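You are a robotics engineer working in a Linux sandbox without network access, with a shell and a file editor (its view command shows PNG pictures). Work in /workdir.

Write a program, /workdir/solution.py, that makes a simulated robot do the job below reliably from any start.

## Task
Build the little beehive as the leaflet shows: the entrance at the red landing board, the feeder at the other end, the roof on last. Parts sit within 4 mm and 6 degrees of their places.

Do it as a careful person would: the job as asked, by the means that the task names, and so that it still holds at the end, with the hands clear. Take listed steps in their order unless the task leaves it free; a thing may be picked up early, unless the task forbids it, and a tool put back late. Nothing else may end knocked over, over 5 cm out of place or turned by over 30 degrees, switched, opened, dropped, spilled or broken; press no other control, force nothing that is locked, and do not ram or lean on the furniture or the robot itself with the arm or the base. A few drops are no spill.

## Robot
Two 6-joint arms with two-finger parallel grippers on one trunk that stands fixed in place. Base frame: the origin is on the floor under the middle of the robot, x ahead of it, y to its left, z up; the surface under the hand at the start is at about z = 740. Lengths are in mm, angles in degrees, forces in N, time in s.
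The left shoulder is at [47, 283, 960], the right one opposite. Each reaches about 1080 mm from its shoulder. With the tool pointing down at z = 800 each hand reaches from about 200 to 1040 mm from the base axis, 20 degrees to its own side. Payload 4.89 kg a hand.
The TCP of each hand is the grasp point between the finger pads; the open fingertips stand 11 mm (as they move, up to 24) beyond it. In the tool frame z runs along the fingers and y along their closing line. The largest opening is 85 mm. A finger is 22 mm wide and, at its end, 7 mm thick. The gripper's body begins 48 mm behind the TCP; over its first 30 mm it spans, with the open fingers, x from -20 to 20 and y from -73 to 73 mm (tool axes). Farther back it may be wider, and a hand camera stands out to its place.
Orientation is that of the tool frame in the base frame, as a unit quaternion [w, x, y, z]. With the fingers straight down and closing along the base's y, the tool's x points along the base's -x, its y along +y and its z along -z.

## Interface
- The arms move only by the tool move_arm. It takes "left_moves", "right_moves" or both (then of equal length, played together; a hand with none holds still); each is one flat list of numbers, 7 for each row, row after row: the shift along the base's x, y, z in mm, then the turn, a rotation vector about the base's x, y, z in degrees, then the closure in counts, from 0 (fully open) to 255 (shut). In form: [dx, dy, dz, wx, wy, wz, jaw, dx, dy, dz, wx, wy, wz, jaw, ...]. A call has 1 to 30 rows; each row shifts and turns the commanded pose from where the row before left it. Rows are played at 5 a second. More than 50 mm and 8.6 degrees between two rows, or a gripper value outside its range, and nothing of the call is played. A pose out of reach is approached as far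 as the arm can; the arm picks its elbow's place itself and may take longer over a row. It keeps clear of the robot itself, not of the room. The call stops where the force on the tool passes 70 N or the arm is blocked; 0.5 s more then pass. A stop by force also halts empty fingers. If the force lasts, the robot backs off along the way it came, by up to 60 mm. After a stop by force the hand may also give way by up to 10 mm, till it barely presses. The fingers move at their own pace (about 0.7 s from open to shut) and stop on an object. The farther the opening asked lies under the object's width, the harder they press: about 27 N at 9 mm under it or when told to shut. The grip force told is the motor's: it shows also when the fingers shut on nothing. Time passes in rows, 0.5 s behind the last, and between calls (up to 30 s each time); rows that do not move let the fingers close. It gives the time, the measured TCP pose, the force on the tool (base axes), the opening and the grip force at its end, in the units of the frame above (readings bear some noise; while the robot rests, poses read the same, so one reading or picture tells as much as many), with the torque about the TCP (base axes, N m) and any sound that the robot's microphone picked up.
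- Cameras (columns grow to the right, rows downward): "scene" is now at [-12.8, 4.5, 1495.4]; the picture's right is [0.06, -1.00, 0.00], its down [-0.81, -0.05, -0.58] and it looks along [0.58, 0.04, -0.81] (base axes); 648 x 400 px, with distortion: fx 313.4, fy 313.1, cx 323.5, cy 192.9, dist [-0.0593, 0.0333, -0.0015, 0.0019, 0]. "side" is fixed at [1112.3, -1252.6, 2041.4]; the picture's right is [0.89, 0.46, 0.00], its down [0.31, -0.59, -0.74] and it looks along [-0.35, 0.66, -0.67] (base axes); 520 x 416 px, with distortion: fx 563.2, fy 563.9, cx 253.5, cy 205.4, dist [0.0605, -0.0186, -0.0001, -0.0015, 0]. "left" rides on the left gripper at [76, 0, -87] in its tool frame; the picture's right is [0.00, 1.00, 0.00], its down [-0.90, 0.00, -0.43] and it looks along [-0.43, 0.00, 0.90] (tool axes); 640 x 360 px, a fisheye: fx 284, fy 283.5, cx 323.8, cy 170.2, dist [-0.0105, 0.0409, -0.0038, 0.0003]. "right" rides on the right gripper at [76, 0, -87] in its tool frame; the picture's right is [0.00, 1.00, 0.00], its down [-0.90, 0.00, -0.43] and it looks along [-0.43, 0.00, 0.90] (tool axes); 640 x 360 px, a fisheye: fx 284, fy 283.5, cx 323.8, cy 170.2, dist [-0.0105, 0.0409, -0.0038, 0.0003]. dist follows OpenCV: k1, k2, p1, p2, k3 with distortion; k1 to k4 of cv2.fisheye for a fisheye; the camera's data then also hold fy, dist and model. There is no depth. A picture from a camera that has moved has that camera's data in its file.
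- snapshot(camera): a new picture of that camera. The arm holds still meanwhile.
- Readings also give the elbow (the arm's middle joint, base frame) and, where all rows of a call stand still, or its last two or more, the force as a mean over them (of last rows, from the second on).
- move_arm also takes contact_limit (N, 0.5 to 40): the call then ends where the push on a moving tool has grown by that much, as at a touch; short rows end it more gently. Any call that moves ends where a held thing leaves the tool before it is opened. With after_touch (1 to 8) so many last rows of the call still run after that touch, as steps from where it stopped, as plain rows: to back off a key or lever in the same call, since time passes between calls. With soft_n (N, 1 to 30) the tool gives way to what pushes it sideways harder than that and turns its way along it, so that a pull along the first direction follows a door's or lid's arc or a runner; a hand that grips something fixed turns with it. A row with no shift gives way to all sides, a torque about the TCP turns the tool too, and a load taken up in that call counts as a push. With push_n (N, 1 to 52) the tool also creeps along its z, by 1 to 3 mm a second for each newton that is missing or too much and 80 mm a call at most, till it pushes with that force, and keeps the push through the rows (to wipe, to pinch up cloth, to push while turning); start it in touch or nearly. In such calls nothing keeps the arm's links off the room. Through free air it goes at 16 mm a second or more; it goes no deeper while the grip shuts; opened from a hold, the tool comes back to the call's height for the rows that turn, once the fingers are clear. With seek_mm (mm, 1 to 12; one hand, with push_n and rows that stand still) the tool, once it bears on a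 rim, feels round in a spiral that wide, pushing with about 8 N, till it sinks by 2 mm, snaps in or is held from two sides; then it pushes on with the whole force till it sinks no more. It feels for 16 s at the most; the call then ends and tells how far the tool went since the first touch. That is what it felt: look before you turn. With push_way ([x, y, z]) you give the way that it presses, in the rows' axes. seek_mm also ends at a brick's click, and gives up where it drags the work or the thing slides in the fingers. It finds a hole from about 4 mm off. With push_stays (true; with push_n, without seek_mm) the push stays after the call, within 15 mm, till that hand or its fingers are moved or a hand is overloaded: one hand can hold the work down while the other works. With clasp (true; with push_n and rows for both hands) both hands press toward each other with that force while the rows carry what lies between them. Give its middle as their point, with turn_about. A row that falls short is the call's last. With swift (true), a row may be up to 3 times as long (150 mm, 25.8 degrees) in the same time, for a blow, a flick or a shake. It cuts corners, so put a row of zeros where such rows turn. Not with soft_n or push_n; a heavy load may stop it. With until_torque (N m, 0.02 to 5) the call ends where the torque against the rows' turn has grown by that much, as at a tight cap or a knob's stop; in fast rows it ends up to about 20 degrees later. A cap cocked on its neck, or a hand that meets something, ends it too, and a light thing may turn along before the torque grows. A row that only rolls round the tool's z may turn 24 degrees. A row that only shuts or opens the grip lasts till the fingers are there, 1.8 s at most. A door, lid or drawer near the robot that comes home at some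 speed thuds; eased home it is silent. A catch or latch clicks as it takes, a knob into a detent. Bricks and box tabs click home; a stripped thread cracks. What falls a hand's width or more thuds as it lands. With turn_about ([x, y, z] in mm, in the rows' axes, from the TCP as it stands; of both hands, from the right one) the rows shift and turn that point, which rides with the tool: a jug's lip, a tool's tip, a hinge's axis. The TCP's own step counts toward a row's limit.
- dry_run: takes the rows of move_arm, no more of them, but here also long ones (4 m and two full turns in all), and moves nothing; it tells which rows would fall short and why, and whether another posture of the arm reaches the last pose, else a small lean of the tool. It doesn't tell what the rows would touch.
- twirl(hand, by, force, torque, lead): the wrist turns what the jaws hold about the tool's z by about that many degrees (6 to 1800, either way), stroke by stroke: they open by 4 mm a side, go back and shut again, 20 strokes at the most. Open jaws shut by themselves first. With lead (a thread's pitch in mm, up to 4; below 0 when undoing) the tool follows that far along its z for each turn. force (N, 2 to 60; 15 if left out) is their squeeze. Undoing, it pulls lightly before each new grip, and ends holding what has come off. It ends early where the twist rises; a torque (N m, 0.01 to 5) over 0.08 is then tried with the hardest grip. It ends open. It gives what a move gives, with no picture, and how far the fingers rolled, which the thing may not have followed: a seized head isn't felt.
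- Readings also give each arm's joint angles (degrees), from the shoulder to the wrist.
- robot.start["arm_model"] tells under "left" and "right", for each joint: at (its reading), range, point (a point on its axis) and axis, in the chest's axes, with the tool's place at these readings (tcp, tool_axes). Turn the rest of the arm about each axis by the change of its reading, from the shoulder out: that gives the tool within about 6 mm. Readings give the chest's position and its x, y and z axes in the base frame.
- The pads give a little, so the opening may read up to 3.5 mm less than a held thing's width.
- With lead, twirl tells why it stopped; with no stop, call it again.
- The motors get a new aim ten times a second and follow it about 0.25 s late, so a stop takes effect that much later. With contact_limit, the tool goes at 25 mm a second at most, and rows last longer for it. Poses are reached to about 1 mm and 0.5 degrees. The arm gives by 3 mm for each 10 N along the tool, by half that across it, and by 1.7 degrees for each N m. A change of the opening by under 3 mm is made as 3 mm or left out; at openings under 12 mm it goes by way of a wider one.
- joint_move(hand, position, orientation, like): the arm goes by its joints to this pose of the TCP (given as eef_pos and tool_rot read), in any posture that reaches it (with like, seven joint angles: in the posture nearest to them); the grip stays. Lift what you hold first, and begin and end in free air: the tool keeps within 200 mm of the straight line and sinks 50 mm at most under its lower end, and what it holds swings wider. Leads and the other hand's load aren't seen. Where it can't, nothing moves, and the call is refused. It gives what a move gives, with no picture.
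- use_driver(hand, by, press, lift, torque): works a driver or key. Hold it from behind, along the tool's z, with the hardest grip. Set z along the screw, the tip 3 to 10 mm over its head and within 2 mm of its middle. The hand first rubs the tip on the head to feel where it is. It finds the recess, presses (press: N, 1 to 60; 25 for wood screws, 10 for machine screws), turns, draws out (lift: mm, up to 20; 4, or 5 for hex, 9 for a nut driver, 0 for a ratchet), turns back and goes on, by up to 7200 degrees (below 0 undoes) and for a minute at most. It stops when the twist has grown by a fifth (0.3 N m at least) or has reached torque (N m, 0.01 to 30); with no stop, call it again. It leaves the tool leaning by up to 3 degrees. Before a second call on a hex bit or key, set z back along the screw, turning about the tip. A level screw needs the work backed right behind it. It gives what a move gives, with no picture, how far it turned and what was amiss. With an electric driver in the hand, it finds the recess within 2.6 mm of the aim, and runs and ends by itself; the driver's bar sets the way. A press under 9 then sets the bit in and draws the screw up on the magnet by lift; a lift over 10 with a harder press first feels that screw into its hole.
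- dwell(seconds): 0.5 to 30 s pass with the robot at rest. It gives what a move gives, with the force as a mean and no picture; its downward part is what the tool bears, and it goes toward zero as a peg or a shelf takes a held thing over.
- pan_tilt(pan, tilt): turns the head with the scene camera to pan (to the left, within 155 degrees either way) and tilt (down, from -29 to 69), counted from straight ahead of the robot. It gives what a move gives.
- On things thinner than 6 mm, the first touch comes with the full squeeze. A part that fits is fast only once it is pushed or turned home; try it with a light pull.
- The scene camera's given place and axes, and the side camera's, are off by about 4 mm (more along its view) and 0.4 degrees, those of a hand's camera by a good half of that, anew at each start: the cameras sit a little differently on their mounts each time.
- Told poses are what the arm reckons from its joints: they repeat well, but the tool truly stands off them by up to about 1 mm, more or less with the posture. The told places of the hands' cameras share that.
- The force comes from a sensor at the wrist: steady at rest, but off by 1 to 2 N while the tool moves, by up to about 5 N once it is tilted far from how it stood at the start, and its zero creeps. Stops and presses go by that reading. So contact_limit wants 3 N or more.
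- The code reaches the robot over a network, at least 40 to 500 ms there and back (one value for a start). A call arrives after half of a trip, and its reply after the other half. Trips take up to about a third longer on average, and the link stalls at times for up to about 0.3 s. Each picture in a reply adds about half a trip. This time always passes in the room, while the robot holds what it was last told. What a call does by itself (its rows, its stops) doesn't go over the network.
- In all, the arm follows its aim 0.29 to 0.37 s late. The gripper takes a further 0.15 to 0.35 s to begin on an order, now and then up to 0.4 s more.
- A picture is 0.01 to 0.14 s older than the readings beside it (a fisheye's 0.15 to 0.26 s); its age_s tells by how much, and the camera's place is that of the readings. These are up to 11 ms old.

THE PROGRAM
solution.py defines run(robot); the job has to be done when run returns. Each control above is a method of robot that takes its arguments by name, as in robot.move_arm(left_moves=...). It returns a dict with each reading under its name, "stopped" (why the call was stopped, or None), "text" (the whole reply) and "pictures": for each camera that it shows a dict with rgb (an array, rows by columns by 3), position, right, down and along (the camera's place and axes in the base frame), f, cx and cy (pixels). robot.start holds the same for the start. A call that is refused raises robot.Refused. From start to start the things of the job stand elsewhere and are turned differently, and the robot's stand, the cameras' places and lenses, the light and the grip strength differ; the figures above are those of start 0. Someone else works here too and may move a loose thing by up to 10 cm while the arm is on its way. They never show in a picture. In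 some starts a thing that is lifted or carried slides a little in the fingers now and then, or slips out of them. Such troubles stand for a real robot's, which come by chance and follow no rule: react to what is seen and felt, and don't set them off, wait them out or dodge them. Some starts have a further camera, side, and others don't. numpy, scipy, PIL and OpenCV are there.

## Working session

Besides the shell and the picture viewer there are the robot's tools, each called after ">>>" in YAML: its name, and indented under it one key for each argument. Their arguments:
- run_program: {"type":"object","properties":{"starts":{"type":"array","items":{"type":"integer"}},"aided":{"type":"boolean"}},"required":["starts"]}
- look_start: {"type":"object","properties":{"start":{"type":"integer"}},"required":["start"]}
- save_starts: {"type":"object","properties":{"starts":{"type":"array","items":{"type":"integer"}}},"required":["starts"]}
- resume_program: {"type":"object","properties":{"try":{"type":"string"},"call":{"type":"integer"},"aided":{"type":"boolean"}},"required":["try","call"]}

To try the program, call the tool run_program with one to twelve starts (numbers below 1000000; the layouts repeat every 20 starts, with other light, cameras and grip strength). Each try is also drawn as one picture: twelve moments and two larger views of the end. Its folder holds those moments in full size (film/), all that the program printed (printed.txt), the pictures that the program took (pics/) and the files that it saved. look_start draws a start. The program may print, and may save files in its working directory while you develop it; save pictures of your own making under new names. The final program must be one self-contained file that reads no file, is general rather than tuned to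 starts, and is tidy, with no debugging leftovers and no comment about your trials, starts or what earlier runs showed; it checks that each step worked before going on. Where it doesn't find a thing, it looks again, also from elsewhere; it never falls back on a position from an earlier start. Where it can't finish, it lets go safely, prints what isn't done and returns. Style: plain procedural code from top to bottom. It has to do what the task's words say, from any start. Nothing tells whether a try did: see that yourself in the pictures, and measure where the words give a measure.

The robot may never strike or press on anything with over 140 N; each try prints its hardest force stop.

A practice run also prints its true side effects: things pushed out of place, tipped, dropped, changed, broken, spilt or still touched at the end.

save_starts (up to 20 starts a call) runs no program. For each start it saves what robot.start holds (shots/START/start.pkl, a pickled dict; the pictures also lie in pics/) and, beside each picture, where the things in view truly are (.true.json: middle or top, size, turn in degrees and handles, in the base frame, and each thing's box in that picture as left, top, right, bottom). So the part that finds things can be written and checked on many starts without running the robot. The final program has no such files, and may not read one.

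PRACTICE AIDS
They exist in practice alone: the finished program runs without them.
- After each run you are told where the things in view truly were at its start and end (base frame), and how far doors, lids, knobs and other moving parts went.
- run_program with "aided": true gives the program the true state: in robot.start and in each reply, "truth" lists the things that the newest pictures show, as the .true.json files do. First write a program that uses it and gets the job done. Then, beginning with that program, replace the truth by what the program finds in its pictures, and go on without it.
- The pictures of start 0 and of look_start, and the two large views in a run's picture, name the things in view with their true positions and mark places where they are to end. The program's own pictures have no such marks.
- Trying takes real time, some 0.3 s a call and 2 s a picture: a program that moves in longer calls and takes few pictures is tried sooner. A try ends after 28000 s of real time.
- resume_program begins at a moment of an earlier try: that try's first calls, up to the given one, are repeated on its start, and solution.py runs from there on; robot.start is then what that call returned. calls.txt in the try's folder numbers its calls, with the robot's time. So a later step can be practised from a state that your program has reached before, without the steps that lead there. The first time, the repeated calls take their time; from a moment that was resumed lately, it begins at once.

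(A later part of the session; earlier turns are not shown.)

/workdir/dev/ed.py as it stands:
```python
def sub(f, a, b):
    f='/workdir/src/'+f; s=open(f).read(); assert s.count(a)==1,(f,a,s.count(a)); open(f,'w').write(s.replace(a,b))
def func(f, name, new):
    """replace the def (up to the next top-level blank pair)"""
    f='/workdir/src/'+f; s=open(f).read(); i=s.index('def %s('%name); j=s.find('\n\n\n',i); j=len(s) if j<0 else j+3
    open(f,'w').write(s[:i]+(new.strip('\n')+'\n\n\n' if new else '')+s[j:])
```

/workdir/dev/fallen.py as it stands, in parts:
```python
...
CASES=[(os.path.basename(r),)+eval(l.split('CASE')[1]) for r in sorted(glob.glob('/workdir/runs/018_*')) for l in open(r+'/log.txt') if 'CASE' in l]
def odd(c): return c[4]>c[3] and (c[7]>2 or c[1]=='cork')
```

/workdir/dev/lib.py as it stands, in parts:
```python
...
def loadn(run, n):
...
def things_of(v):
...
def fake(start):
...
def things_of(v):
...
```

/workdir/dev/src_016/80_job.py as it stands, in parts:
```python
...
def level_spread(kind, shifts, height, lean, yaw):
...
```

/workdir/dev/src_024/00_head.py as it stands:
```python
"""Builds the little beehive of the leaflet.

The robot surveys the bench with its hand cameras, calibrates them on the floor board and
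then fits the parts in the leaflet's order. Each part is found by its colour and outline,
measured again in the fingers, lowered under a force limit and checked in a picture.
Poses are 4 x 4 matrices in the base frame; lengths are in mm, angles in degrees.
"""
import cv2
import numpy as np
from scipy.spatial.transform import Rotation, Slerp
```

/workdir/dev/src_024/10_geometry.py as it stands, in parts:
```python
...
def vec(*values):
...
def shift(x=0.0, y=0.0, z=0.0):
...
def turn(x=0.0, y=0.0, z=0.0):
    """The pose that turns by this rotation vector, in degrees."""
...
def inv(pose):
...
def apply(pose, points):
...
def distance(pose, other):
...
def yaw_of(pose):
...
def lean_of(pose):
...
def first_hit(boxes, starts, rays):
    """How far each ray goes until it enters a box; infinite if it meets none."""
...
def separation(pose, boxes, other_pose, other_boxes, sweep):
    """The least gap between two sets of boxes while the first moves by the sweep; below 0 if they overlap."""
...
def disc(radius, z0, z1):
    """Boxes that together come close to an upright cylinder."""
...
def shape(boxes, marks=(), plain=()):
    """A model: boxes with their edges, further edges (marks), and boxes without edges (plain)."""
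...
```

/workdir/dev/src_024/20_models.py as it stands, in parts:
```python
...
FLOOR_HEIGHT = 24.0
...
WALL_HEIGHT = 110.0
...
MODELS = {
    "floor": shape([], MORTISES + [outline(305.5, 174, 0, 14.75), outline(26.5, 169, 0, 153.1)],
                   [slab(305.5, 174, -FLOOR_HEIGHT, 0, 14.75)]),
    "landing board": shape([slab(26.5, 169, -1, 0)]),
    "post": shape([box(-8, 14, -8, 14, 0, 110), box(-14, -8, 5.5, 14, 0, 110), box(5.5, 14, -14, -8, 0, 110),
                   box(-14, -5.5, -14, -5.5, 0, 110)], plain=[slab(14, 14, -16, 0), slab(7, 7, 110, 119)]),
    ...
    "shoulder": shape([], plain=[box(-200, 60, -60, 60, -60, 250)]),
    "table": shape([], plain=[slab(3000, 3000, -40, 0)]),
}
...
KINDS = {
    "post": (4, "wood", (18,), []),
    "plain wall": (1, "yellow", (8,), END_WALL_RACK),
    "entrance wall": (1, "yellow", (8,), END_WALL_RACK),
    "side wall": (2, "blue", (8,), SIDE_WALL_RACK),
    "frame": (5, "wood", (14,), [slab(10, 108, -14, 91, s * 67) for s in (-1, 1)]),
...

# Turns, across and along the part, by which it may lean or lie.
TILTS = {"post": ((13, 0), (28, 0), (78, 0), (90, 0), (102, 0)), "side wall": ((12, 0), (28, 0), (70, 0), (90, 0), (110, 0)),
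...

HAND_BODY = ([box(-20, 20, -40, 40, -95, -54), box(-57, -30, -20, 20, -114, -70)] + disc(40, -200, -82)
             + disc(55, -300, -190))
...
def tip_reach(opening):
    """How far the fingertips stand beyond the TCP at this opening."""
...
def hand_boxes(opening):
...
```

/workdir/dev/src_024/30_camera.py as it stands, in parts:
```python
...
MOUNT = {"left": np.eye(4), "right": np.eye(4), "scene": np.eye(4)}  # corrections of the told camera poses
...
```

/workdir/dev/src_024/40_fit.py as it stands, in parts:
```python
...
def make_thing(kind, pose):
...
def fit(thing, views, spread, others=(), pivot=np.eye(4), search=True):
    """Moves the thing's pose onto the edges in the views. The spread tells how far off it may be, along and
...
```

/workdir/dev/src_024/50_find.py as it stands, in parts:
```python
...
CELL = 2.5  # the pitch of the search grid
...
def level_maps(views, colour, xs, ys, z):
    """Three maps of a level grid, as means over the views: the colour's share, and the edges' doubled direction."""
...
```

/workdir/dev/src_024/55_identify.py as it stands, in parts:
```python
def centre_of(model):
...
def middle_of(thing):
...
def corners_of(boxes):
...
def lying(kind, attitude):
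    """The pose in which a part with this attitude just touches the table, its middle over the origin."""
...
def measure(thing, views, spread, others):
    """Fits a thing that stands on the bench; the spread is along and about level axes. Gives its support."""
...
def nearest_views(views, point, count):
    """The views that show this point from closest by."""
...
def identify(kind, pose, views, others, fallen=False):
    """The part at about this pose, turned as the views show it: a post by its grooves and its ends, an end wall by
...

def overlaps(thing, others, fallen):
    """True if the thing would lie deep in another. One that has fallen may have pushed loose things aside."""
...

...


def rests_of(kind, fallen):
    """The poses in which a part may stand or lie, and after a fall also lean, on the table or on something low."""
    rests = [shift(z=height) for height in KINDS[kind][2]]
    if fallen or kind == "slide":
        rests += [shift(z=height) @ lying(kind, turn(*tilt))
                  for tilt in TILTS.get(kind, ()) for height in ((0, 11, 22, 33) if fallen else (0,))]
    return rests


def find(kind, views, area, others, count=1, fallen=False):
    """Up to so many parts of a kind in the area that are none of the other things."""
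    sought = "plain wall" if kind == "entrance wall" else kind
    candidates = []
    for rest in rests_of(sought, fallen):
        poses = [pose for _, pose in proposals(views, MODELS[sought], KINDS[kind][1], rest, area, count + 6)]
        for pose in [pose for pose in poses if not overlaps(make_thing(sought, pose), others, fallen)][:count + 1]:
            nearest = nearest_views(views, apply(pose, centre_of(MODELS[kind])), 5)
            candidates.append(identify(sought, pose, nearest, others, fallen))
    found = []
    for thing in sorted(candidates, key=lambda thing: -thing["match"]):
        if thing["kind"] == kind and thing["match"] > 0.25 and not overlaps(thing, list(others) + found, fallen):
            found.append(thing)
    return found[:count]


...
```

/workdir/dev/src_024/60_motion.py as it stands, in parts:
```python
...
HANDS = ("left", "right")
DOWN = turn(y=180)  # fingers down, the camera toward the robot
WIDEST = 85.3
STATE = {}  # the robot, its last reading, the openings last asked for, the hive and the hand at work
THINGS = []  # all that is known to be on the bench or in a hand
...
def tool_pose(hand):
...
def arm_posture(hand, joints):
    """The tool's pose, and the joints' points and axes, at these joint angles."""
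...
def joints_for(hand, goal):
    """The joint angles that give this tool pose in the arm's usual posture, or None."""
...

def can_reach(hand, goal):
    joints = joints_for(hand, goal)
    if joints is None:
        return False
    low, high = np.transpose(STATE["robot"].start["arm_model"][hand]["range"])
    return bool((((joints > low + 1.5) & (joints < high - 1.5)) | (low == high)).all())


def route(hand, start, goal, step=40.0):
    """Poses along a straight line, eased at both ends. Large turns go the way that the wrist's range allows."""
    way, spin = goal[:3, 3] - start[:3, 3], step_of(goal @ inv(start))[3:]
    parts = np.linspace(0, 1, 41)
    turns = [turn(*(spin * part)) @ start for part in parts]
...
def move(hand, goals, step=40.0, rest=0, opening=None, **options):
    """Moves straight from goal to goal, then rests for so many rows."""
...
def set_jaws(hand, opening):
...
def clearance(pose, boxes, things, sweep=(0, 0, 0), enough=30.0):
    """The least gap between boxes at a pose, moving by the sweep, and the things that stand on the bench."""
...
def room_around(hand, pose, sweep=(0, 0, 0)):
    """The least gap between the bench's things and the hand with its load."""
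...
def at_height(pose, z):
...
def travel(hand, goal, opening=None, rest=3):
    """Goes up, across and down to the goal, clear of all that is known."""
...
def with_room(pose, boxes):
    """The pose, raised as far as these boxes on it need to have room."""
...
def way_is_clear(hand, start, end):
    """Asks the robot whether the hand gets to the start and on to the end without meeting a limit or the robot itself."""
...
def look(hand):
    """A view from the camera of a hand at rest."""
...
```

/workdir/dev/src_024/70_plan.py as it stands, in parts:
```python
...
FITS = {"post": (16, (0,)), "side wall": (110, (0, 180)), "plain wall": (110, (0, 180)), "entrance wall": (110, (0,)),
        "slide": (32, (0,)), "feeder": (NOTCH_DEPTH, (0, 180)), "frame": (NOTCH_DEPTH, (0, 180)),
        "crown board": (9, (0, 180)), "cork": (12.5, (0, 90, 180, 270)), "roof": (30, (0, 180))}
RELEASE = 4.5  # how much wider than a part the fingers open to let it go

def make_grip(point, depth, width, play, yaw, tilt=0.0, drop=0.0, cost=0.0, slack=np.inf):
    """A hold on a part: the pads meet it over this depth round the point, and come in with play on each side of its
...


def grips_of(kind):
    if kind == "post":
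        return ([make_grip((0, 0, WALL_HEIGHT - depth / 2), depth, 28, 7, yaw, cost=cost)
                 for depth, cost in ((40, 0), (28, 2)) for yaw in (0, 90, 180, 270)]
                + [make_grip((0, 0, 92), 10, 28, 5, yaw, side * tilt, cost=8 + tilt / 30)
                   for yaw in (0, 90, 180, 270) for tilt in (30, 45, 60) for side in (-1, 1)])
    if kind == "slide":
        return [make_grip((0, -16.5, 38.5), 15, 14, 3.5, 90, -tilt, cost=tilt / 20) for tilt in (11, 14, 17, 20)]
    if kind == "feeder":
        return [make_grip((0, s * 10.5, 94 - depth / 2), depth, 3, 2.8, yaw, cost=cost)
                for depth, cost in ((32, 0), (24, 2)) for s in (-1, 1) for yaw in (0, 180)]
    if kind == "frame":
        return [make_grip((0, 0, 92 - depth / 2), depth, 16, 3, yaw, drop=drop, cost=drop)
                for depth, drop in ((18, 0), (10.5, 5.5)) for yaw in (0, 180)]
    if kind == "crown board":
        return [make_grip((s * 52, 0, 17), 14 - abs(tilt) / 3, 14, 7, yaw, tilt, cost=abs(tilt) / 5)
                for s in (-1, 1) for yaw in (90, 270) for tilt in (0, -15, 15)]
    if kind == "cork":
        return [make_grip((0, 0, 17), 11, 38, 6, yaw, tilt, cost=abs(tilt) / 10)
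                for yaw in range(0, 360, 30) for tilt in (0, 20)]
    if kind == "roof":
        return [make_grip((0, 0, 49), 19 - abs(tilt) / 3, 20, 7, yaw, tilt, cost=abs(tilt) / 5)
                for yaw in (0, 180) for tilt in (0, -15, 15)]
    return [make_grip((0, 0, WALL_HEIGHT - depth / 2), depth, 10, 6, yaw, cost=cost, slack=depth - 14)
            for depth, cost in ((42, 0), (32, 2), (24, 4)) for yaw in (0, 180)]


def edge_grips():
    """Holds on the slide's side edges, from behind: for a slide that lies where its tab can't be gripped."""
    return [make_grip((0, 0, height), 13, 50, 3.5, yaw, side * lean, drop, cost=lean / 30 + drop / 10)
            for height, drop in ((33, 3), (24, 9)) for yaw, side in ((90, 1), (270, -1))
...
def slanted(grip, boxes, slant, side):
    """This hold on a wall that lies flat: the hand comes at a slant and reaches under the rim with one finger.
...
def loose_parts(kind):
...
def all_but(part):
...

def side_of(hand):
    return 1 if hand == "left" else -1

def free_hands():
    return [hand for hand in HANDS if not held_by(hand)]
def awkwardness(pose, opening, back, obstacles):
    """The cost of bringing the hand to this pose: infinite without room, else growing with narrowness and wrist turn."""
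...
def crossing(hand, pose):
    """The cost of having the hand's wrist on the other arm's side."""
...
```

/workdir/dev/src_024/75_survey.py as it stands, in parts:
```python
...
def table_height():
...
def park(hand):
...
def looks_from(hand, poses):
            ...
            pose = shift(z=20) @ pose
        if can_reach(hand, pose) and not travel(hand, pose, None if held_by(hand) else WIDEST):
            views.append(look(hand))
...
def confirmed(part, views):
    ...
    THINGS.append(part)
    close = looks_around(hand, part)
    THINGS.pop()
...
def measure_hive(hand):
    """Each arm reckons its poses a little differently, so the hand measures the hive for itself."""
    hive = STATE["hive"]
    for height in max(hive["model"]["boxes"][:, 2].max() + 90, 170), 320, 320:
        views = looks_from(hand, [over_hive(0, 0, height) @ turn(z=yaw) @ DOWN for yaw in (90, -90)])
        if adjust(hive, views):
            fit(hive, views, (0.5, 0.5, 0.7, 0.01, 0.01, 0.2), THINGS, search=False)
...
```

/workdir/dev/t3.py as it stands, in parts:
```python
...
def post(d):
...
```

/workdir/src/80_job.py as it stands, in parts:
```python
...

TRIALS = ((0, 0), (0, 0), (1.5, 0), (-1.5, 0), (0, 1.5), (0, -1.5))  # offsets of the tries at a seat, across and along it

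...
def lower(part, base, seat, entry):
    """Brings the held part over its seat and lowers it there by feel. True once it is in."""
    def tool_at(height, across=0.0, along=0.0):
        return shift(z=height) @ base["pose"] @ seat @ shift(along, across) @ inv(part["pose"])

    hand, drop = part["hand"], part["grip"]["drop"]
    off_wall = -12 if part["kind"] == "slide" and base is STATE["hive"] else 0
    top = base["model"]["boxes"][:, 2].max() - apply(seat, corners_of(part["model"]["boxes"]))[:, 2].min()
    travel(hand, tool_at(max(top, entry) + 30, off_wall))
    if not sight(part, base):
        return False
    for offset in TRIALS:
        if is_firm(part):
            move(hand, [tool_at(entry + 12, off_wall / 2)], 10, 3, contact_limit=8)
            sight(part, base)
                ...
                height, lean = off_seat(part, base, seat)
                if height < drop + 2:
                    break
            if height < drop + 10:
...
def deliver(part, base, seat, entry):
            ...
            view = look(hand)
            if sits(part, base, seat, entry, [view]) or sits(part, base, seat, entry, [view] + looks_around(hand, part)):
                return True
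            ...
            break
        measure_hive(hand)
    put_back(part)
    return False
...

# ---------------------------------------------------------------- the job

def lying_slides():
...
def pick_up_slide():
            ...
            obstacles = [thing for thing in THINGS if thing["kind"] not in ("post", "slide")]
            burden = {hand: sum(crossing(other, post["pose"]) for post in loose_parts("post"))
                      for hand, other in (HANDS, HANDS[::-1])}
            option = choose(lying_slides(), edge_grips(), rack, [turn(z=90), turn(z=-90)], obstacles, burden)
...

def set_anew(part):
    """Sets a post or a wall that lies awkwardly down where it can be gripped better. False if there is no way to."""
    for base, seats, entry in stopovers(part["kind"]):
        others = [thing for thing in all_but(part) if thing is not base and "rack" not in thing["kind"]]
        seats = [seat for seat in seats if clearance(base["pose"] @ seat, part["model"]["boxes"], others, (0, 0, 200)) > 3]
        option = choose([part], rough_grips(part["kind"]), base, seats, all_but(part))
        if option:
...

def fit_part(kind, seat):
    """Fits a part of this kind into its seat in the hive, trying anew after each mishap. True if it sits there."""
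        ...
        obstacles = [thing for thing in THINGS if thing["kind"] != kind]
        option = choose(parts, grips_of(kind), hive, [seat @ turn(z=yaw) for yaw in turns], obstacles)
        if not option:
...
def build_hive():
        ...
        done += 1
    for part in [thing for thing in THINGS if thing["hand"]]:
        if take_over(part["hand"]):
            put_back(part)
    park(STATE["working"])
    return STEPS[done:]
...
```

```bash
cd /workdir && cp -r src dev/src_024b && python - <<'E'
exec(open('dev/ed.py').read())
# ---- plan
func('70_plan.py','make_grip','''
def pads_at(point, yaw, tilt=0.0):
    return shift(*point) @ turn(z=yaw) @ turn(y=tilt) @ DOWN


def make_grip(pads, depth, width, play, drop=0.0, cost=0.0, slack=np.inf):
    """A hold on a part: the pads meet it over this depth round their pose, and come in with play on each side of its
    width. With drop, the part is let go that far over its seat, because the fingers have no room lower down. A part
    that slides in the fingers by more than the slack is taken anew. The hand comes from so far back."""
    pose = pads @ shift(z=depth / 2 - tip_reach(width))
    return {"pads": pads, "pose": pose, "approach": pose, "swing": [], "depth": depth, "width": width,
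            "opening": width + 2 * play, "drop": drop, "cost": cost, "slack": slack, "back": max(45, depth + 17)}
''')
func('70_plan.py','grips_of','''
def grips_of(kind):
    """The holds with which a part of this kind can be fitted."""
    if kind == "post":
        return [make_grip(pads_at((0, 0, WALL_HEIGHT - depth / 2), yaw), depth, 28, 7, cost=cost)
                for depth, cost in ((40, 0), (28, 2)) for yaw in (0, 90, 180, 270)]
    if kind == "slide":
        return [make_grip(pads_at((0, -16.5, 38.5), 90, -tilt), 15, 14, 3.5, cost=tilt / 20) for tilt in (11, 14, 17, 20)]
    if kind == "feeder":
        return [make_grip(pads_at((0, s * 10.5, 94 - depth / 2), yaw), depth, 3, 2.8, cost=cost)
                for depth, cost in ((32, 0), (24, 2)) for s in (-1, 1) for yaw in (0, 180)]
    if kind == "frame":
        return [make_grip(pads_at((0, 0, 92 - depth / 2), yaw), depth, 16, 3, drop, cost=drop)
                for depth, drop in ((18, 0), (10.5, 5.5)) for yaw in (0, 180)]
    if kind == "crown board":
        return [make_grip(pads_at((s * 52, 0, 17), yaw, tilt), 14 - abs(tilt) / 3, 14, 7, cost=abs(tilt) / 5)
                for s in (-1, 1) for yaw in (90, 270) for tilt in (0, -15, 15)]
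    if kind == "cork":
        return [make_grip(pads_at((0, 0, 17), yaw, tilt), 11, 38, 6, cost=abs(tilt) / 10)
                for yaw in range(0, 360, 30) for tilt in (0, 20)]
    if kind == "roof":
        return [make_grip(pads_at((0, 0, 49), yaw, tilt), 19 - abs(tilt) / 3, 20, 7, cost=abs(tilt) / 5)
                for yaw in (0, 180) for tilt in (0, -15, 15)]
    return [make_grip(pads_at((0, 0, WALL_HEIGHT - depth / 2), yaw), depth, 10, 6, cost=cost, slack=depth - 14)
            for depth, cost in ((42, 0), (32, 2), (24, 4)) for yaw in (0, 180)]
''')
sub('70_plan.py','make_grip((0, 0, height), 13, 50, 3.5, yaw, side * lean, drop, cost=lean / 30 + drop / 10)','make_grip(pads_at((0, 0, height), yaw, side * lean), 13, 50, 3.5, drop, cost=lean / 30 + drop / 10)')
func('70_plan.py','rough_grips','''
def piece_grips(boxes, axes):
    """Holds across each narrow one of the boxes, with the tool turned to these axes. Those that meet it with
    little of the pads, or far from the whole's middle, cost more."""
    grips, middle = [], shift(*corners_of(boxes).mean(0))
    for low, high in np.sort(apply(inv(axes), boxes.transpose(0, 2, 1)), 1):
        places = low[0] - 3, low[0] + 8, (low[0] + high[0]) / 2, high[0] - 8, high[0] + 3
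        for x, depth, play in product(places, (32, 24, 14, 8.5, 4), (5, 2) if high[1] - low[1] < 40 else ()):
            pads = axes @ shift(x, (low[1] + high[1]) / 2, low[2] + depth / 2)
            patch = min(x + 11, high[0]) - max(x - 11, low[0]), min(depth, high[2] - low[2])
            cost = (40 + distance(pads, middle)) / np.sqrt(np.prod(patch)) + 3 / play
            grips.append(make_grip(pads, depth, high[1] - low[1], play, cost=cost))
    return grips


def rough_grips(part):
    """Holds from above on a part that lies awkwardly, which leave room for the other hand to take it over."""
    def gap_to(pose, boxes, tool, opening):
        return separation(tool, hand_boxes(opening), pose, boxes, -60 * tool[:3, 2])

    kind, grips = part["kind"], []
    boxes = MODELS["post's ends" if kind == "post" else kind]["boxes"]
    for axes in Rotation.create_group("O").as_rotvec(degrees=True):
        grips += piece_grips(boxes, turn(*axes))
    grips += [slanted(grip, boxes, slant, side) for grip in grips if "wall" in kind and grip["depth"] == 32
              and grip["opening"] == 20 for slant in (35, 45, 55) for side in (-1, 1)]
    return [grip for grip in grips if lean_of(part["pose"] @ grip["approach"]) > 120
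            and gap_to(np.eye(4), boxes, grip["approach"], grip["opening"]) > 1
            and gap_to(np.eye(4), boxes, grip["pose"], grip["width"] + 1) > 0
            and any(gap_to(grip["pose"], hand_boxes(grip["opening"]), other["pose"], other["opening"]) > 8
                    for other in grips_of(kind))]
''')
func('70_plan.py','stopovers','')
sub('00_head.py','import cv2\n','from itertools import product\n\nimport cv2\n')
sub('70_plan.py','''def side_of(hand):''','''def unlike(kind):
    return [thing for thing in THINGS if thing["kind"] != kind]


def side_of(hand):''')
sub('70_plan.py','''def free_hands():''','''def other_than(hand):
    return "right" if hand == "left" else "left"


def free_hands():''')
func('70_plan.py','choose','''
def ways(parts, grips, base, seats, obstacles, burden):
    """The ways to bring one of the parts to one of the seats on the base, the easiest first: hand, part, grip and seat,
    with the tool's first and last pose. The burden names the hands that may do it, each with a further cost."""
    options = []
    for grip in grips:
        ends = [shift(z=grip["drop"]) @ base["pose"] @ seat @ grip["approach"] for seat in seats]
        end_costs = [awkwardness(end, grip["width"] + RELEASE, grip["back"], obstacles) for end in ends]
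        for part in parts:
            start = part["pose"] @ grip["approach"]
            cost = grip["cost"] + awkwardness(start, grip["opening"], grip["back"], all_but(part))
            for hand in burden:
                bother = burden[hand] + 10 * part.get("missed by", []).count(hand)
                options += [(cost + end_cost + bother + crossing(hand, start) + crossing(hand, end),
                             (hand, part, grip, seat), (start, end)) for seat, end, end_cost in zip(seats, ends, end_costs)]
    for cost, option, poses in sorted(options, key=lambda entry: entry[0]):
        if cost < np.inf and all(can_reach(option[0], shift(z=up) @ pose) for pose in poses for up in (0, 150)):
            yield option, poses


def choose(parts, grips, base, seats, obstacles, burden=None):
    """The easiest of the ways that the robot finds clear, or None. Its hand becomes the working one."""
    burden = burden or {hand: hand != STATE["working"] for hand in free_hands()}
    return next((option for option, poses in ways(parts, grips, base, seats, obstacles, burden)
                 if take_over(option[0]) and way_is_clear(option[0], *poses)), None)
''')
# ---- motion
func('60_motion.py','can_reach','''
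def can_reach(hand, goal):
    """True if the arm's joints allow this tool pose, and its forearm and wrist have room there."""
    joints = joints_for(hand, goal)
    if joints is None:
        return False
    low, high = np.transpose(STATE["robot"].start["arm_model"][hand]["range"])
    elbow, *wrist = arm_posture(hand, joints)[1][-4:-1]
    links = [(elbow, wrist[0] - elbow), (wrist[0], wrist[1] - wrist[0])]
    return ((((joints > low + 1.5) & (joints < high - 1.5)) | (low == high)).all()
            and all(clearance(shift(*start), MODELS["joint"]["boxes"], THINGS, way) > 0 for start, way in links))
''')
sub('20_models.py','''    "table": shape''','''    "joint": shape([], plain=disc(55, -55, 55)),
    "table": shape''')
# ---- job
sub('80_job.py','''TRIALS = ((0, 0), (0, 0), (1.5, 0), (-1.5, 0), (0, 1.5), (0, -1.5))  # offsets of the tries at a seat, across and along it''',
'''# The offsets of the tries at a seat, along the fingers' closing line and across it.
TRIALS = ((0, 0), (0, 0), (1.5, 0), (-1.5, 0), (0, 1.5), (0, -1.5), (0, 3), (0, -3))''')
func('80_job.py','take','''
def grasp(hand, part, grip):
    """Looks at the part from the hand's standoff and grips it. True if it is held."""
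    lean = 1.5 if lean_of(part["pose"]) > 1.5 or part["kind"] == "slide" else 0.1
    height = 1.5 if loose_parts("hand") else 0.3
    measure(part, [look(hand)], level_spread(part["kind"], 1.5, height, lean, 1), THINGS)
    if part["match"] <= 0.25:
        return False
    goal = part["pose"] @ grip["approach"]
    set_jaws(hand, grip["opening"])
    near = [goal @ shift(z=-grip["back"]), goal @ shift(z=-grip["depth"] - 4)]
    if not (move(hand, near, 25, 2) or move(hand, [goal], 4, 2, contact_limit=6)):
        x, _, z = (inv(tool_pose(hand)) @ goal)[:3, 3]
        set_jaws(hand, 0)
        move(hand, [part["pose"] @ pose for pose in grip["swing"]], 5, contact_limit=20)
        if is_holding(hand, grip):
            part.update(hand=hand, grip=grip, support=0, pose=shift(x, 0, z) @ inv(grip["pose"]))
            return True
        set_jaws(hand, grip["opening"])
    move(hand, near[:1], 15)
    return False


def take(hand, part, grip):
    """Goes to the part, grips it and lifts it. True if it is held."""
    if travel(hand, standoff(part["pose"] @ grip["approach"], grip), WIDEST):
        part.setdefault("missed by", []).append(hand)
        return False
    if not grasp(hand, part, grip):
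        lose(part)
        return False
    part["home"] = tool_pose(hand) @ part["pose"]
    move(hand, [shift(z=25) @ tool_pose(hand)], 10, 1)
    return True
''')
sub('80_job.py','''    def tool_at(height, across=0.0, along=0.0):
        return shift(z=height) @ base["pose"] @ seat @ shift(along, across) @ inv(part["pose"])

    hand, drop = part["hand"], part["grip"]["drop"]
    off_wall = -12 if part["kind"] == "slide" and base is STATE["hive"] else 0''','''    def tool_at(height, x=0.0, y=0.0):
        return shift(z=height) @ base["pose"] @ seat @ shift(x, y) @ inv(part["pose"])

    hand, drop, closing = part["hand"], part["grip"]["drop"], yaw_of(part["grip"]["pads"] @ turn(z=90))
    off_wall = -12 if part["kind"] == "slide" and base is STATE["hive"] else 0''')
sub('80_job.py','tool_at(max(top, entry) + 30, off_wall)','tool_at(max(top, entry) + 30, y=off_wall)')
sub('80_job.py','tool_at(entry + 12, off_wall / 2)','tool_at(entry + 12, y=off_wall / 2)')
sub('80_job.py','for offset in TRIALS:','for offset in TRIALS @ turn(z=closing)[:2, :2].T:')
sub('80_job.py','''                if height < drop + 2:
                    break''','''                if not drop + 2 <= height < drop + 10:
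                    break''')
sub('80_job.py','''            burden = {hand: sum(crossing(other, post["pose"]) for post in loose_parts("post"))
                      for hand, other in (HANDS, HANDS[::-1])}''','''            burden = {hand: sum(crossing(other_than(hand), post["pose"]) for post in loose_parts("post"))
                      for hand in free_hands()}''')
func('80_job.py','set_anew','')
sub('80_job.py','''# ---------------------------------------------------------------- the job
''','''# ---------------------------------------------------------------- passing a part from hand to hand

def hold_out(part, tool):
    """Makes the held part and its hand count as things that stand still, with the tool at this pose."""
    THINGS.append({"kind": "hand", "model": shape([], plain=hand_boxes(part["grip"]["opening"])), "pose": tool, "hand": None})
    part.update(hand=None, pose=tool @ part["pose"])


def hold_on(part, hand):
    """Makes the part that was held out count as held by this hand again."""
    part.update(hand=hand, pose=inv(THINGS.pop()["pose"]) @ part["pose"])


def way_to_accept(hand, part, seats):
    """The grip and the seat with which the hand can best take the part that is held out to it, or None."""
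    found = ways([part], grips_of(part["kind"]), STATE["hive"], seats, [STATE["hive"]], {hand: 0})
    return next(((grip, seat) for (_, _, grip, seat), _ in found), None)


def meeting_pose(part, seats):
    """The tool pose in which the hand best holds the top of its part out to the other hand, or None."""
    giver, side = part["hand"], side_of(part["hand"])
    poses = [shift(520, 0, table_height() + 380) @ turn(z=yaw) @ turn(x=side * tilt) @ turn(z=roll)
             @ shift(*-centre_of(part["model"])) @ inv(part["pose"])
             for tilt, yaw, roll in product((45, 20, 70), (0, -30, 30), range(0, 360, 30))]
    for pose in sorted(poses, key=lambda pose: side * pose[1, 2] + pose[2, 2])[:100]:
        if can_reach(giver, pose) and room_around(giver, pose) > 15:
            hold_out(part, pose)
            way = way_to_accept(other_than(giver), part, seats)
            hold_on(part, giver)
            if way:
                return pose
    return None


def accept(hand, part, seats):
    """Measures the part that is held out, which may have swung about the pads, and grips it. Gives its seat, or None."""
    pads = inv(part["pose"]) @ THINGS[-1]["pose"] @ inv(part["grip"]["pose"]) @ part["grip"]["pads"]
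    views = looks_around(hand, part["pose"] @ shift(z=part["model"]["boxes"][:, 2].max()))
    swung = [dict(part, pose=part["pose"] @ pads @ turn(y=angle) @ inv(pads)) for angle in range(-90, 91, 6)]
    part["pose"] = max(swung, key=lambda trial: (fit(trial, views, (4, 1.5, 5, 1, 2.5, 1), all_but(part), pads) - 0.27).sum())["pose"]
    way = views and way_to_accept(hand, part, seats)
    if way and not travel(hand, standoff(part["pose"] @ way[0]["pose"], way[0]), WIDEST) and grasp(hand, part, way[0]):
        return way[1]
    return None


def withdraw(hand):
    move(hand, [tool_pose(hand) @ shift(z=-90)], 15)
    park(hand)


def hand_over(part, seats):
    """Passes the held part to the other hand, in a grip that suits one of the seats. Gives that seat, or None."""
    giver, taker, grip = part["hand"], other_than(part["hand"]), part["grip"]
    for _ in range(3):
        pose = meeting_pose(part, seats)
        if pose is None or travel(giver, pose) or not is_holding(giver, grip):
            break
        hold_out(part, tool_pose(giver))
        STATE["working"] = taker
        seat = accept(taker, part, seats)
        if seat is not None:
            THINGS.pop()
            set_jaws(giver, grip["opening"])
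            withdraw(giver)
            part["home"] = with_room(at_height(shift(*part["home"][:3, 3]), table_height() + 20), part["model"]["boxes"])
            return seat
        withdraw(taker)
        hold_on(part, giver)
        STATE["working"] = giver
    (put_back if is_holding(giver, grip) else lose)(part)
    return None


# ---------------------------------------------------------------- the job
''')
func('80_job.py','fit_part','''
def free_both_hands():
    for part in [thing for thing in THINGS if thing["hand"]]:
        if take_over(part["hand"]):
            put_back(part)


def fetch(parts, seats):
    """Brings one of the parts into a hand that can fit it, if need be by way of the other hand.
    Gives the part and the seat that suits its grip, or None."""
    hive, part = STATE["hive"], parts[0]
    option = choose(parts, grips_of(part["kind"]), hive, seats, unlike(part["kind"]))
    if option:
        hand, part, grip, seat = option
        measure_hive(hand)
        return (part, seat) if take(hand, part, grip) else None
    free_both_hands()
    option = choose([part], rough_grips(part), part, [shift()], all_but(part))
    if option:
        hand, _, grip, _ = option
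        measure_hive(other_than(hand))
        seat = hand_over(part, seats) if take_over(hand) and take(hand, part, grip) else None
        return None if seat is None else (part, seat)
    if not part.pop("strayed", False):
        lose(part)
    return None


def fit_part(kind, seat):
    """Fits a part of this kind into its seat in the hive, trying anew after each mishap. True if it sits there."""
    hive, (entry, turns) = STATE["hive"], FITS[kind]
    for _ in range(9):
        if kind == "slide":
            pick_up_slide()
        if kind != "post":
            stand_slide()
        if not loose_parts(kind) and not search_for(kind):
            return False
        parts = loose_parts(kind)
        in_the_way = [part for part in parts if distance(part["pose"], hive["pose"] @ seat) < 60]
        strays = [part for part in parts if part.get("strayed")]
        held = fetch(in_the_way or strays or parts, [seat @ turn(z=yaw) for yaw in turns])
        if held and deliver(held[0], hive, held[1], entry):
            join_hive(*held)
            return True
        hive["measured by"] = None
    return False
''')
sub('80_job.py','''    for part in [thing for thing in THINGS if thing["hand"]]:
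        if take_over(part["hand"]):
            put_back(part)
    park(STATE["working"])''','''    free_both_hands()
    park(STATE["working"])''')
sub('80_job.py','looks_around(hand, part)):','looks_around(hand, shift(*middle_of(part)))):')
func('75_survey.py','looks_around','''
def looks_around(hand, pose):
    """Close views of the pose's origin from four sides of its z axis."""
    return looks_from(hand, [pose @ turn(z=yaw) @ turn(y=-20) @ DOWN @ shift(z=-140) for yaw in (135, 45, -45, -135)])
''')
sub('75_survey.py','close = looks_around(hand, part)','close = looks_around(hand, shift(*middle))')
sub('75_survey.py','''    hive = STATE["hive"]
    for height in max(''','''    hive = STATE["hive"]
    if hive["measured by"] == hand:
        return
    for height in max(''')
sub('80_job.py','''            break
        measure_hive(hand)''','''            break
        STATE["hive"]["measured by"] = None
        measure_hive(hand)''')
E
sed -n '/^def deliver/,/^def join/p' src/80_job.py; dev/build.sh
```

```text
def deliver(part, base, seat, entry):
    """Fits the held part into its seat, lets go and checks it. True if it sits there."""
    hand = part["hand"]
    if not take_over(hand):
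        return False
    for _ in range(2):
        if lower(part, base, seat, entry):
            let_go(part)
            view = look(hand)
            if sits(part, base, seat, entry, [view]) or sits(part, base, seat, entry, [view] + looks_around(hand, shift(*middle_of(part)))):
                return True
            if part["match"] <= 0.2:
                lose(part)
            return False
        if not is_holding(hand, part["grip"]):
            lose(part)
            return False
        if not is_firm(part):
            break
        STATE["hive"]["measured by"] = None
        measure_hive(hand)
    put_back(part)
    return False


def join_hive(part, seat):
1708 solution.py
```

```bash
cd /workdir && python - <<'E'
exec(open('dev/ed.py').read())
func('50_find.py','top_template','''
def top_template(model, rest, depth):
    """Points on the upper faces of a model in this resting pose and samples of its upper edges, down to that depth."""
    size, up, rng = np.abs(model["boxes"]).max() * 1.5, rest[2, :3], np.random.default_rng(1)
    points = np.c_[rng.uniform(-size, size, (20000, 2)), np.full(20000, 500.0)]
    points[:, 2] -= first_hit(model["boxes"], apply(inv(rest), points), -up)
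    lowest = points[:, 2].max() - depth
    edges = model["edges"][np.isinf(first_hit(model["boxes"] + vec(-0.5, 0.5), model["edges"][:, :3] + 2 * up, up))]
    edges = np.c_[apply(rest, edges[:, :3]), edges[:, 3:] @ rest[:3, :3].T]
    edges = edges[(edges[:, 2] > lowest) & (np.abs(edges[:, 5]) < 0.7)]
    return points[points[:, 2] > lowest][:40], rng.permutation(edges)[:80]
''')
func('50_find.py','proposals','''
def best_places(inner, edges, level, maps, border, count):
    """The scores, cells and yaws at which a template best suits the maps; level tells the map for each of its points."""
    points = np.vstack([inner, edges[:, :3]])
    radius, (length, width) = np.hypot(points[:, 0], points[:, 1]).max(), maps.shape[2:]
    stride, margin = (1, 7) if radius < 100 else (2, 21)
    likely = cv2.dilate((maps[0].max(0) > 0.45).astype(np.uint8), np.ones((margin, margin)))
    i, j = border + stride * np.array(np.nonzero(likely[border:-border:stride, border:-border:stride]))
    shares, cosines, sines = maps.reshape(3, -1)
    yaws = np.arange(0, 360, min(10, 220 / radius))
    scores = np.zeros((len(yaws), len(i)))
    for row, yaw in zip(scores, yaws):
        cells = np.rint(apply(turn(z=yaw), points)[:, :2] / CELL).astype(int)
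        cells = (level * length + cells[:, 0]) * width + cells[:, 1]
        share = shares[(i * width + j)[:, None] + cells[:len(inner)]].mean(1)
        cells = (i * width + j)[share > 0.3, None] + cells[len(inner):]
        doubled = 2 * (np.arctan2(edges[:, 4], edges[:, 3]) + np.radians(yaw))
        row[share > 0.3] = share[share > 0.3] * (cosines[cells] @ np.cos(doubled) + sines[cells] @ np.sin(doubled)) / len(edges)
    best, found = scores.max(0), []
    while len(found) < count and len(best) and best.max() > 0.04:
        k = best.argmax()
        found.append((best[k], i[k], j[k], yaws[scores[:, k].argmax()]))
        local = apply(turn(z=-found[-1][3]), np.c_[i - i[k], j - j[k], 0 * i] * CELL)
        best[(np.abs(local[:, :2]) < np.abs(points[:, :2]).max(0) + 12).all(1)] = 0
    return found


def proposals(views, model, colour, rests, area, count, depth=30):
    """For each resting pose, the poses within the area that best suit the colour and the outline, with their scores."""
    border = int(max(np.linalg.norm(apply(rest, corners_of(model["boxes"]))[:, :2], axis=1).max() for rest in rests) / CELL) + 3
    xs, ys = (np.arange(low - border * CELL, high + border * CELL, CELL) for low, high in area[:2])
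    maps_at = lru_cache(None)(lambda z: level_maps(views, colour, xs, ys, area[2] + z))
    for rest in rests:
        inner, edges = top_template(model, rest, depth)
        heights = np.r_[inner[:, 2], edges[:, 2]]
        top = round(apply(rest, corners_of(model["boxes"]))[:, 2].max())
        levels, level = np.unique(top + 4 * np.round((heights - top) / 4), return_inverse=True)
        found = best_places(inner, edges, level, np.stack([maps_at(z) for z in levels], 1), border, count)
        yield [(score, shift(xs[i], ys[j], area[2]) @ turn(z=yaw) @ rest) for score, i, j, yaw in found]
''')
E
grep -n "proposals" src/*.py
```

```text
src/50_find.py:103:def proposals(views, model, colour, rests, area, count, depth=30):
src/55_identify.py:136:        poses = [pose for _, pose in proposals(views, MODELS[sought], KINDS[kind][1], rest, area, count + 6)]
src/55_identify.py:150:    for _, pose in proposals(views, MODELS["leaflet's foot"], "white", shift(z=3) @ turn(x=-30), area, 5):
src/75_survey.py:40:    for _, pose in proposals(views, MODELS["landing board"], "red", shift(z=FLOOR_HEIGHT), area, 2):
```

```bash
cd /workdir && python - <<'E'
exec(open('dev/ed.py').read())
sub('50_find.py','''        heights = np.r_[inner[:, 2], edges[:, 2]]
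        top = round(apply(rest, corners_of(model["boxes"]))[:, 2].max())
        levels, level = np.unique(top + 4 * np.round((heights - top) / 4), return_inverse=True)
''','''        levels, level = np.unique(3 * np.round(np.r_[inner[:, 2], edges[:, 2]] / 3), return_inverse=True)
''')
sub('00_head.py','from itertools import product\n','from functools import lru_cache\nfrom itertools import product\n')
sub('55_identify.py','proposals(views, MODELS["leaflet\'s foot"], "white", shift(z=3) @ turn(x=-30), area, 5):','next(proposals(views, MODELS["leaflet\'s foot"], "white", [shift(z=3) @ turn(x=-30)], area, 5)):')
sub('75_survey.py','proposals(views, MODELS["landing board"], "red", shift(z=FLOOR_HEIGHT), area, 2):','next(proposals(views, MODELS["landing board"], "red", [shift(z=FLOOR_HEIGHT)], area, 2)):')
func('55_identify.py','overlaps','''
def is_plausible(thing, others, fallen):
    """False if the thing would lie deep in another, or hang in the air. One that has fallen may have pushed loose
    things aside."""
    def tolerance(kind):
        return np.inf if "rack" in kind else 12 if kind in ("leaflet", "table") else 9 if fallen and kind in KINDS else 4

    gaps = [(separation(thing["pose"], thing["model"]["boxes"], other["pose"], other["model"]["boxes"], np.zeros(3)),
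             other["kind"]) for other in others if not other["hand"]]
    return all(gap > -tolerance(kind) for gap, kind in gaps) and min(gaps)[0] < 20
''')
func('55_identify.py','rests_of','''
def rests_of(kind, fallen):
    """The poses in which a part may stand or lie. After a fall it may lean any way, and lie on something."""
    rests = [shift(z=height) for height in KINDS[kind][2]]
    if kind == "slide":
        rests += [lying(kind, turn(x=tilt)) for tilt in (56.6, 38, 20)]
    for across, along in product(range(0, 120, 15), range(-45, 60, 15)) if fallen else ():
        is_level = max(min(across, abs(across - 90)), abs(along)) <= 15
        rests += [shift(z=height) @ lying(kind, turn(y=along) @ turn(x=across)) for height in range(0, 170 if is_level else 40, 16)]
    return rests
''')
func('55_identify.py','find','''
def find(kind, views, area, others, count=1, fallen=False):
    """Up to so many parts of a kind in the area that are none of the other things."""
    sought, guesses, found = "plain wall" if kind == "entrance wall" else kind, [], []
    for best in proposals(views, MODELS[sought], KINDS[kind][1], rests_of(sought, fallen), area, count + 6, 300 if fallen else 30):
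        guesses += [(score, pose) for score, pose in best if is_plausible(make_thing(sought, pose), others, fallen)][:count + 1]
    candidates = [identify(sought, pose, nearest_views(views, apply(pose, centre_of(MODELS[kind])), 5), others, fallen)
                  for _, pose in sorted(guesses, key=lambda guess: -guess[0])[:40]]
    for thing in sorted(candidates, key=lambda thing: -thing["match"]):
        if thing["kind"] == kind and thing["match"] > 0.25 and is_plausible(thing, list(others) + found, fallen):
            found.append(thing)
    return found[:count]
''')
import re
s=open('src/20_models.py').read(); i=s.index('# Turns, across and along'); j=s.index('HAND_BODY'); open('src/20_models.py','w').write(s[:i]+s[j:])
E
cat > dev/t61.py <<'E'
exec(open('/workdir/dev/t56.py').read().split('def one')[0])
def one(i):
    c=CASES[i]; hv=[loadn(c[0],n) for n in range(c[2],c[3])]; vs=[loadn(c[0],n) for n in range(c[3],c[4])]; fake(int(c[0].split('start')[1])); MOUNT.update(hv[0]['mount']); THINGS[:]=things_of(hv[0])
    hive=STATE['hive']=[t for t in THINGS if t['kind']=='floor'][0]; x,y=c[8][:2]; t=time.time(); kind=c[1]
    F=find(c[1],hv,((x-200,x+200),(y-200,y+200),table_height()),THINGS,4,True); s='%d %s %s tilt %s yaw %s (%.0fs) '%(i,c[0],c[1],c[7],c[6],time.time()-t)
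    for k,p in enumerate(F):
        q=identify(p['kind'],p['pose'],vs+hv[:1],THINGS,True); s+='[%.2f>%.2f %s off %.0f lean %.0f yaw %.0f]'%(p['match'],q['match'],q['kind'][:5],np.linalg.norm(middle_of(q)-c[5]),lean_of(q['pose']),yaw_of(q['pose']))
        if np.linalg.norm(middle_of(q)-c[5])<8: break
    return s
if __name__=='__main__':
    from multiprocessing import Pool
    ids=[int(a) for a in sys.argv[1:]]
    if not ids:
        for i,c in enumerate(CASES): print(i,c[0],c[1],c[7],odd(c),end=' | ')
    for s in Pool().imap(one,ids,1): print(s,flush=True)
E
python dev/t61.py; time python dev/t61.py 0 10
```

```text
0 018_start13 post 75 True | 1 018_start13 post 84 True | 2 018_start13 cork -1 True | 3 018_start13 plain wall 5 True | 4 018_start13 side wall 0 False | 5 018_start13 frame 0 False | 6 018_start13 feeder 0 False | 7 018_start15 post 0 False | 8 018_start15 post 97 True | 9 018_start15 cork -1 True | 10 018_start15 plain wall 87 True | 11 018_start15 side wall 111 True | 12 018_start15 frame 0 False | 13 018_start15 feeder 3 True | 14 018_start18 post 0 False | 15 018_start18 post 90 True | 16 018_start18 cork -1 True | 17 018_start18 entrance wall 74 True | 18 018_start19 post 0 False | 19 018_start19 post 23 True | 20 018_start19 cork -1 True | 21 018_start19 plain wall 14 True | 22 018_start19 side wall 0 False | 23 018_start19 frame 4 True | 24 018_start19 feeder 0 False | 25 018_start2 post 90 False | 26 018_start2 post 90 True | 27 018_start2 entrance wall 87 True | 28 018_start2 side wall 0 False | 29 018_start2 frame 0 False | 30 018_start2 feeder 0 False | 31 018_start3 post 0 False | 32 018_start3 post 87 True | 33 018_start3 cork -1 True | 34 018_start3 entrance wall 93 True | 35 018_start3 frame 0 False | 36 018_start3 feeder 0 False | 37 018_start4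 post 0 False | 38 018_start4 post 0 False | 39 018_start4 cork -1 True | 40 018_start4 entrance wall 5 True | 41 018_start4 side wall 0 False | 42 018_start4 frame 0 False | 43 018_start4 feeder 0 False | 44 018_start5 post 0 False | 45 018_start5 post 102 True | 46 018_start5 cork -1 True | 47 018_start5 plain wall 0 False | 48 018_start5 side wall 0 False | 49 018_start5 frame 0 False | 50 018_start5 feeder 0 False | 51 018_start6 post 25 True | 52 018_start6 post 85 True | 53 018_start6 cork -1 True | 54 018_start6 entrance wall 86 True | 55 018_start6 side wall 0 False | 56 018_start6 frame 0 False | 57 018_start6 feeder 0 False | 58 018_start7 post 0 False | 59 018_start7 post 0 False | 60 018_start7 cork -1 True | 61 018_start7 entrance wall 86 True | 62 018_start7 side wall 8 True | 63 018_start7 frame 0 False | 64 018_start7 feeder 4 True | 65 022_start63 plain wall 88 True | 66 021_start63 post 15 True | 67 020_start11 side wall 90 True | 68 020_start4 side wall 69 True | 69 020_start6 side wall 91 True | 70 020_start7 side wall 28 True | 
Still running in the background as job /tmp/bash_jobs.1000/9a24fcf461f6 (pid 12184).
```

```bash
cat /tmp/bash_jobs.1000/9a24fcf461f6/stdout | tail -3; top -bn1 | head -12; free -m
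```

```text
0 018_start13 post 75 True | 1 018_start13 post 84 True | 2 018_start13 cork -1 True | 3 018_start13 plain wall 5 True | 4 018_start13 side wall 0 False | 5 018_start13 frame 0 False | 6 018_start13 feeder 0 False | 7 018_start15 post 0 False | 8 018_start15 post 97 True | 9 018_start15 cork -1 True | 10 018_start15 plain wall 87 True | 11 018_start15 side wall 111 True | 12 018_start15 frame 0 False | 13 018_start15 feeder 3 True | 14 018_start18 post 0 False | 15 018_start18 post 90 True | 16 018_start18 cork -1 True | 17 018_start18 entrance wall 74 True | 18 018_start19 post 0 False | 19 018_start19 post 23 True | 20 018_start19 cork -1 True | 21 018_start19 plain wall 14 True | 22 018_start19 side wall 0 False | 23 018_start19 frame 4 True | 24 018_start19 feeder 0 False | 25 018_start2 post 90 False | 26 018_start2 post 90 True | 27 018_start2 entrance wall 87 True | 28 018_start2 side wall 0 False | 29 018_start2 frame 0 False | 30 018_start2 feeder 0 False | 31 018_start3 post 0 False | 32 018_start3 post 87 True | 33 018_start3 cork -1 True | 34 018_start3 entrance wall 93 True | 35 018_start3 frame 0 False | 36 018_start3 feeder 0 False | 37 018_start4 post 0 False | 38 018_start4 post 0 False | 39 018_start4 cork -1 True | 40 018_start4 entrance wall 5 True | 41 018_start4 side wall 0 False | 42 018_start4 frame 0 False | 43 018_start4 feeder 0 False | 44 018_start5 post 0 False | 45 018_start5 post 102 True | 46 018_start5 cork -1 True | 47 018_start5 plain wall 0 False | 48 018_start5 side wall 0 False | 49 018_start5 frame 0 False | 50 018_start5 feeder 0 False | 51 018_start6 post 25 True | 52 018_start6 post 85 True | 53 018_start6 cork -1 True | 54 018_start6 entrance wall 86 True | 55 018_start6 side wall 0 False | 56 018_start6 frame 0 False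 | 57 018_start6 feeder 0 False | 58 018_start7 post 0 False | 59 018_start7 post 0 False | 60 018_start7 cork -1 True | 61 018_start7 entrance wall 86 True | 62 018_start7 side wall 8 True | 63 018_start7 frame 0 False | 64 018_start7 feeder 4 True | 65 022_start63 plain wall 88 True | 66 021_start63 post 15 True | 67 020_start11 side wall 90 True | 68 020_start4 side wall 69 True | 69 020_start6 side wall 91 True | 70 020_start7 side wall 28 True | top - 07:24:09 up 13:00,  0 users,  load average: 0.00, 0.01, 0.02
Tasks: 84 total, 1 running, 83 sleep, 0 d-sleep, 0 stopped, 0 zombie
%Cpu(s):  0.0 us,  2.3 sy,  0.0 ni, 93.0 id,  0.0 wa,  0.0 hi,  2.3 si,  2.3 st 
MiB Mem :   3984.7 total,   3599.2 free,    411.0 used,    196.9 buff/cache     
MiB Swap:      0.0 total,      0.0 free,      0.0 used.   3573.7 avail Mem 

  PID USER      PR  NI    VIRT    RES    SHR S  %CPU  %MEM     TIME+ COMMAND
    1 root      10 -10   67328  14460   9968 S   0.0   0.4   3:13.62 process_a+
    2 root      20   0       0      0      0 S   0.0   0.0   0:00.01 kthreadd
    3 root      20   0       0      0      0 S   0.0   0.0   0:00.00 pool_work+
    4 root       0 -20       0      0      0 I   0.0   0.0   0:00.00 kworker/R+
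    5 root       0 -20       0      0      0 I   0.0   0.0   0:00.00 kworker/R+
               total        used        free      shared  buff/cache   available
Mem:            3984         411        3599          13         196        3573
Swap:              0           0           0
```

```bash
cd /workdir; kill -- -$(cat /tmp/bash_jobs.1000/9a24fcf461f6/pid); cat /tmp/bash_jobs.1000/9a24fcf461f6/stderr | tail; dmesg 2>/dev/null | tail -3; cat > /tmp/a.py <<'E'
exec(open('/workdir/dev/t61.py').read().split("if __name__")[0])
import cProfile,pstats,resource
print(len(rests_of('post',True)))
cProfile.run('print(one(10))','/tmp/p'); pstats.Stats('/tmp/p').sort_stats('cumtime').print_stats(14); print(resource.getrusage(0).ru_maxrss)
E
timeout 500 python /tmp/a.py | cut -c1-150
```

```text
289
10 018_start15 plain wall tilt 87 yaw -72.0 (77s) [0.74>0.52 plain off 1 lean 87 yaw -72]
Fri Jan  1 07:25:45 2027    /tmp/p

         20312067 function calls (20287635 primitive calls) in 79.636 seconds

   Ordered by: cumulative time
   List reduced from 313 to 14 due to restriction <14>

   ncalls  tottime  percall  cumtime  percall filename:lineno(function)
        1    0.000    0.000   79.636   79.636 {built-in method builtins.exec}
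        1    0.001    0.001   79.635   79.635 <string>:1(<module>)
        1    0.001    0.001   79.635   79.635 <string>:2(one)
        1    0.014    0.014   76.707   76.707 /workdir/src/55_identify.py:135(find)
      290    0.041    0.000   45.784    0.158 /workdir/src/50_find.py:103(proposals)
      289   34.795    0.120   41.456    0.143 /workdir/src/50_find.py:77(best_places)
       41    0.001    0.000   27.115    0.661 /workdir/src/55_identify.py:91(identify)
      408    0.300    0.001   25.784    0.063 /workdir/src/40_fit.py:108(fit)
     1630    0.020    0.000   18.759    0.012 /workdir/src/40_fit.py:101(gather)
     6600    0.021    0.000   18.486    0.003 /workdir/src/40_fit.py:102(<genexpr>)
     4970    0.610    0.000   18.465    0.004 /workdir/src/40_fit.py:29(edge_profiles)
     5220    1.933    0.000   16.610    0.003 /workdir/src/40_fit.py:12(hidden)
       41    0.003    0.000   15.835    0.386 /workdir/src/55_identify.py:79(end_wall_at)
      326    0.005    0.000   15.815    0.049 /workdir/src/55_identify.py:60(evidence_for)


262252
```

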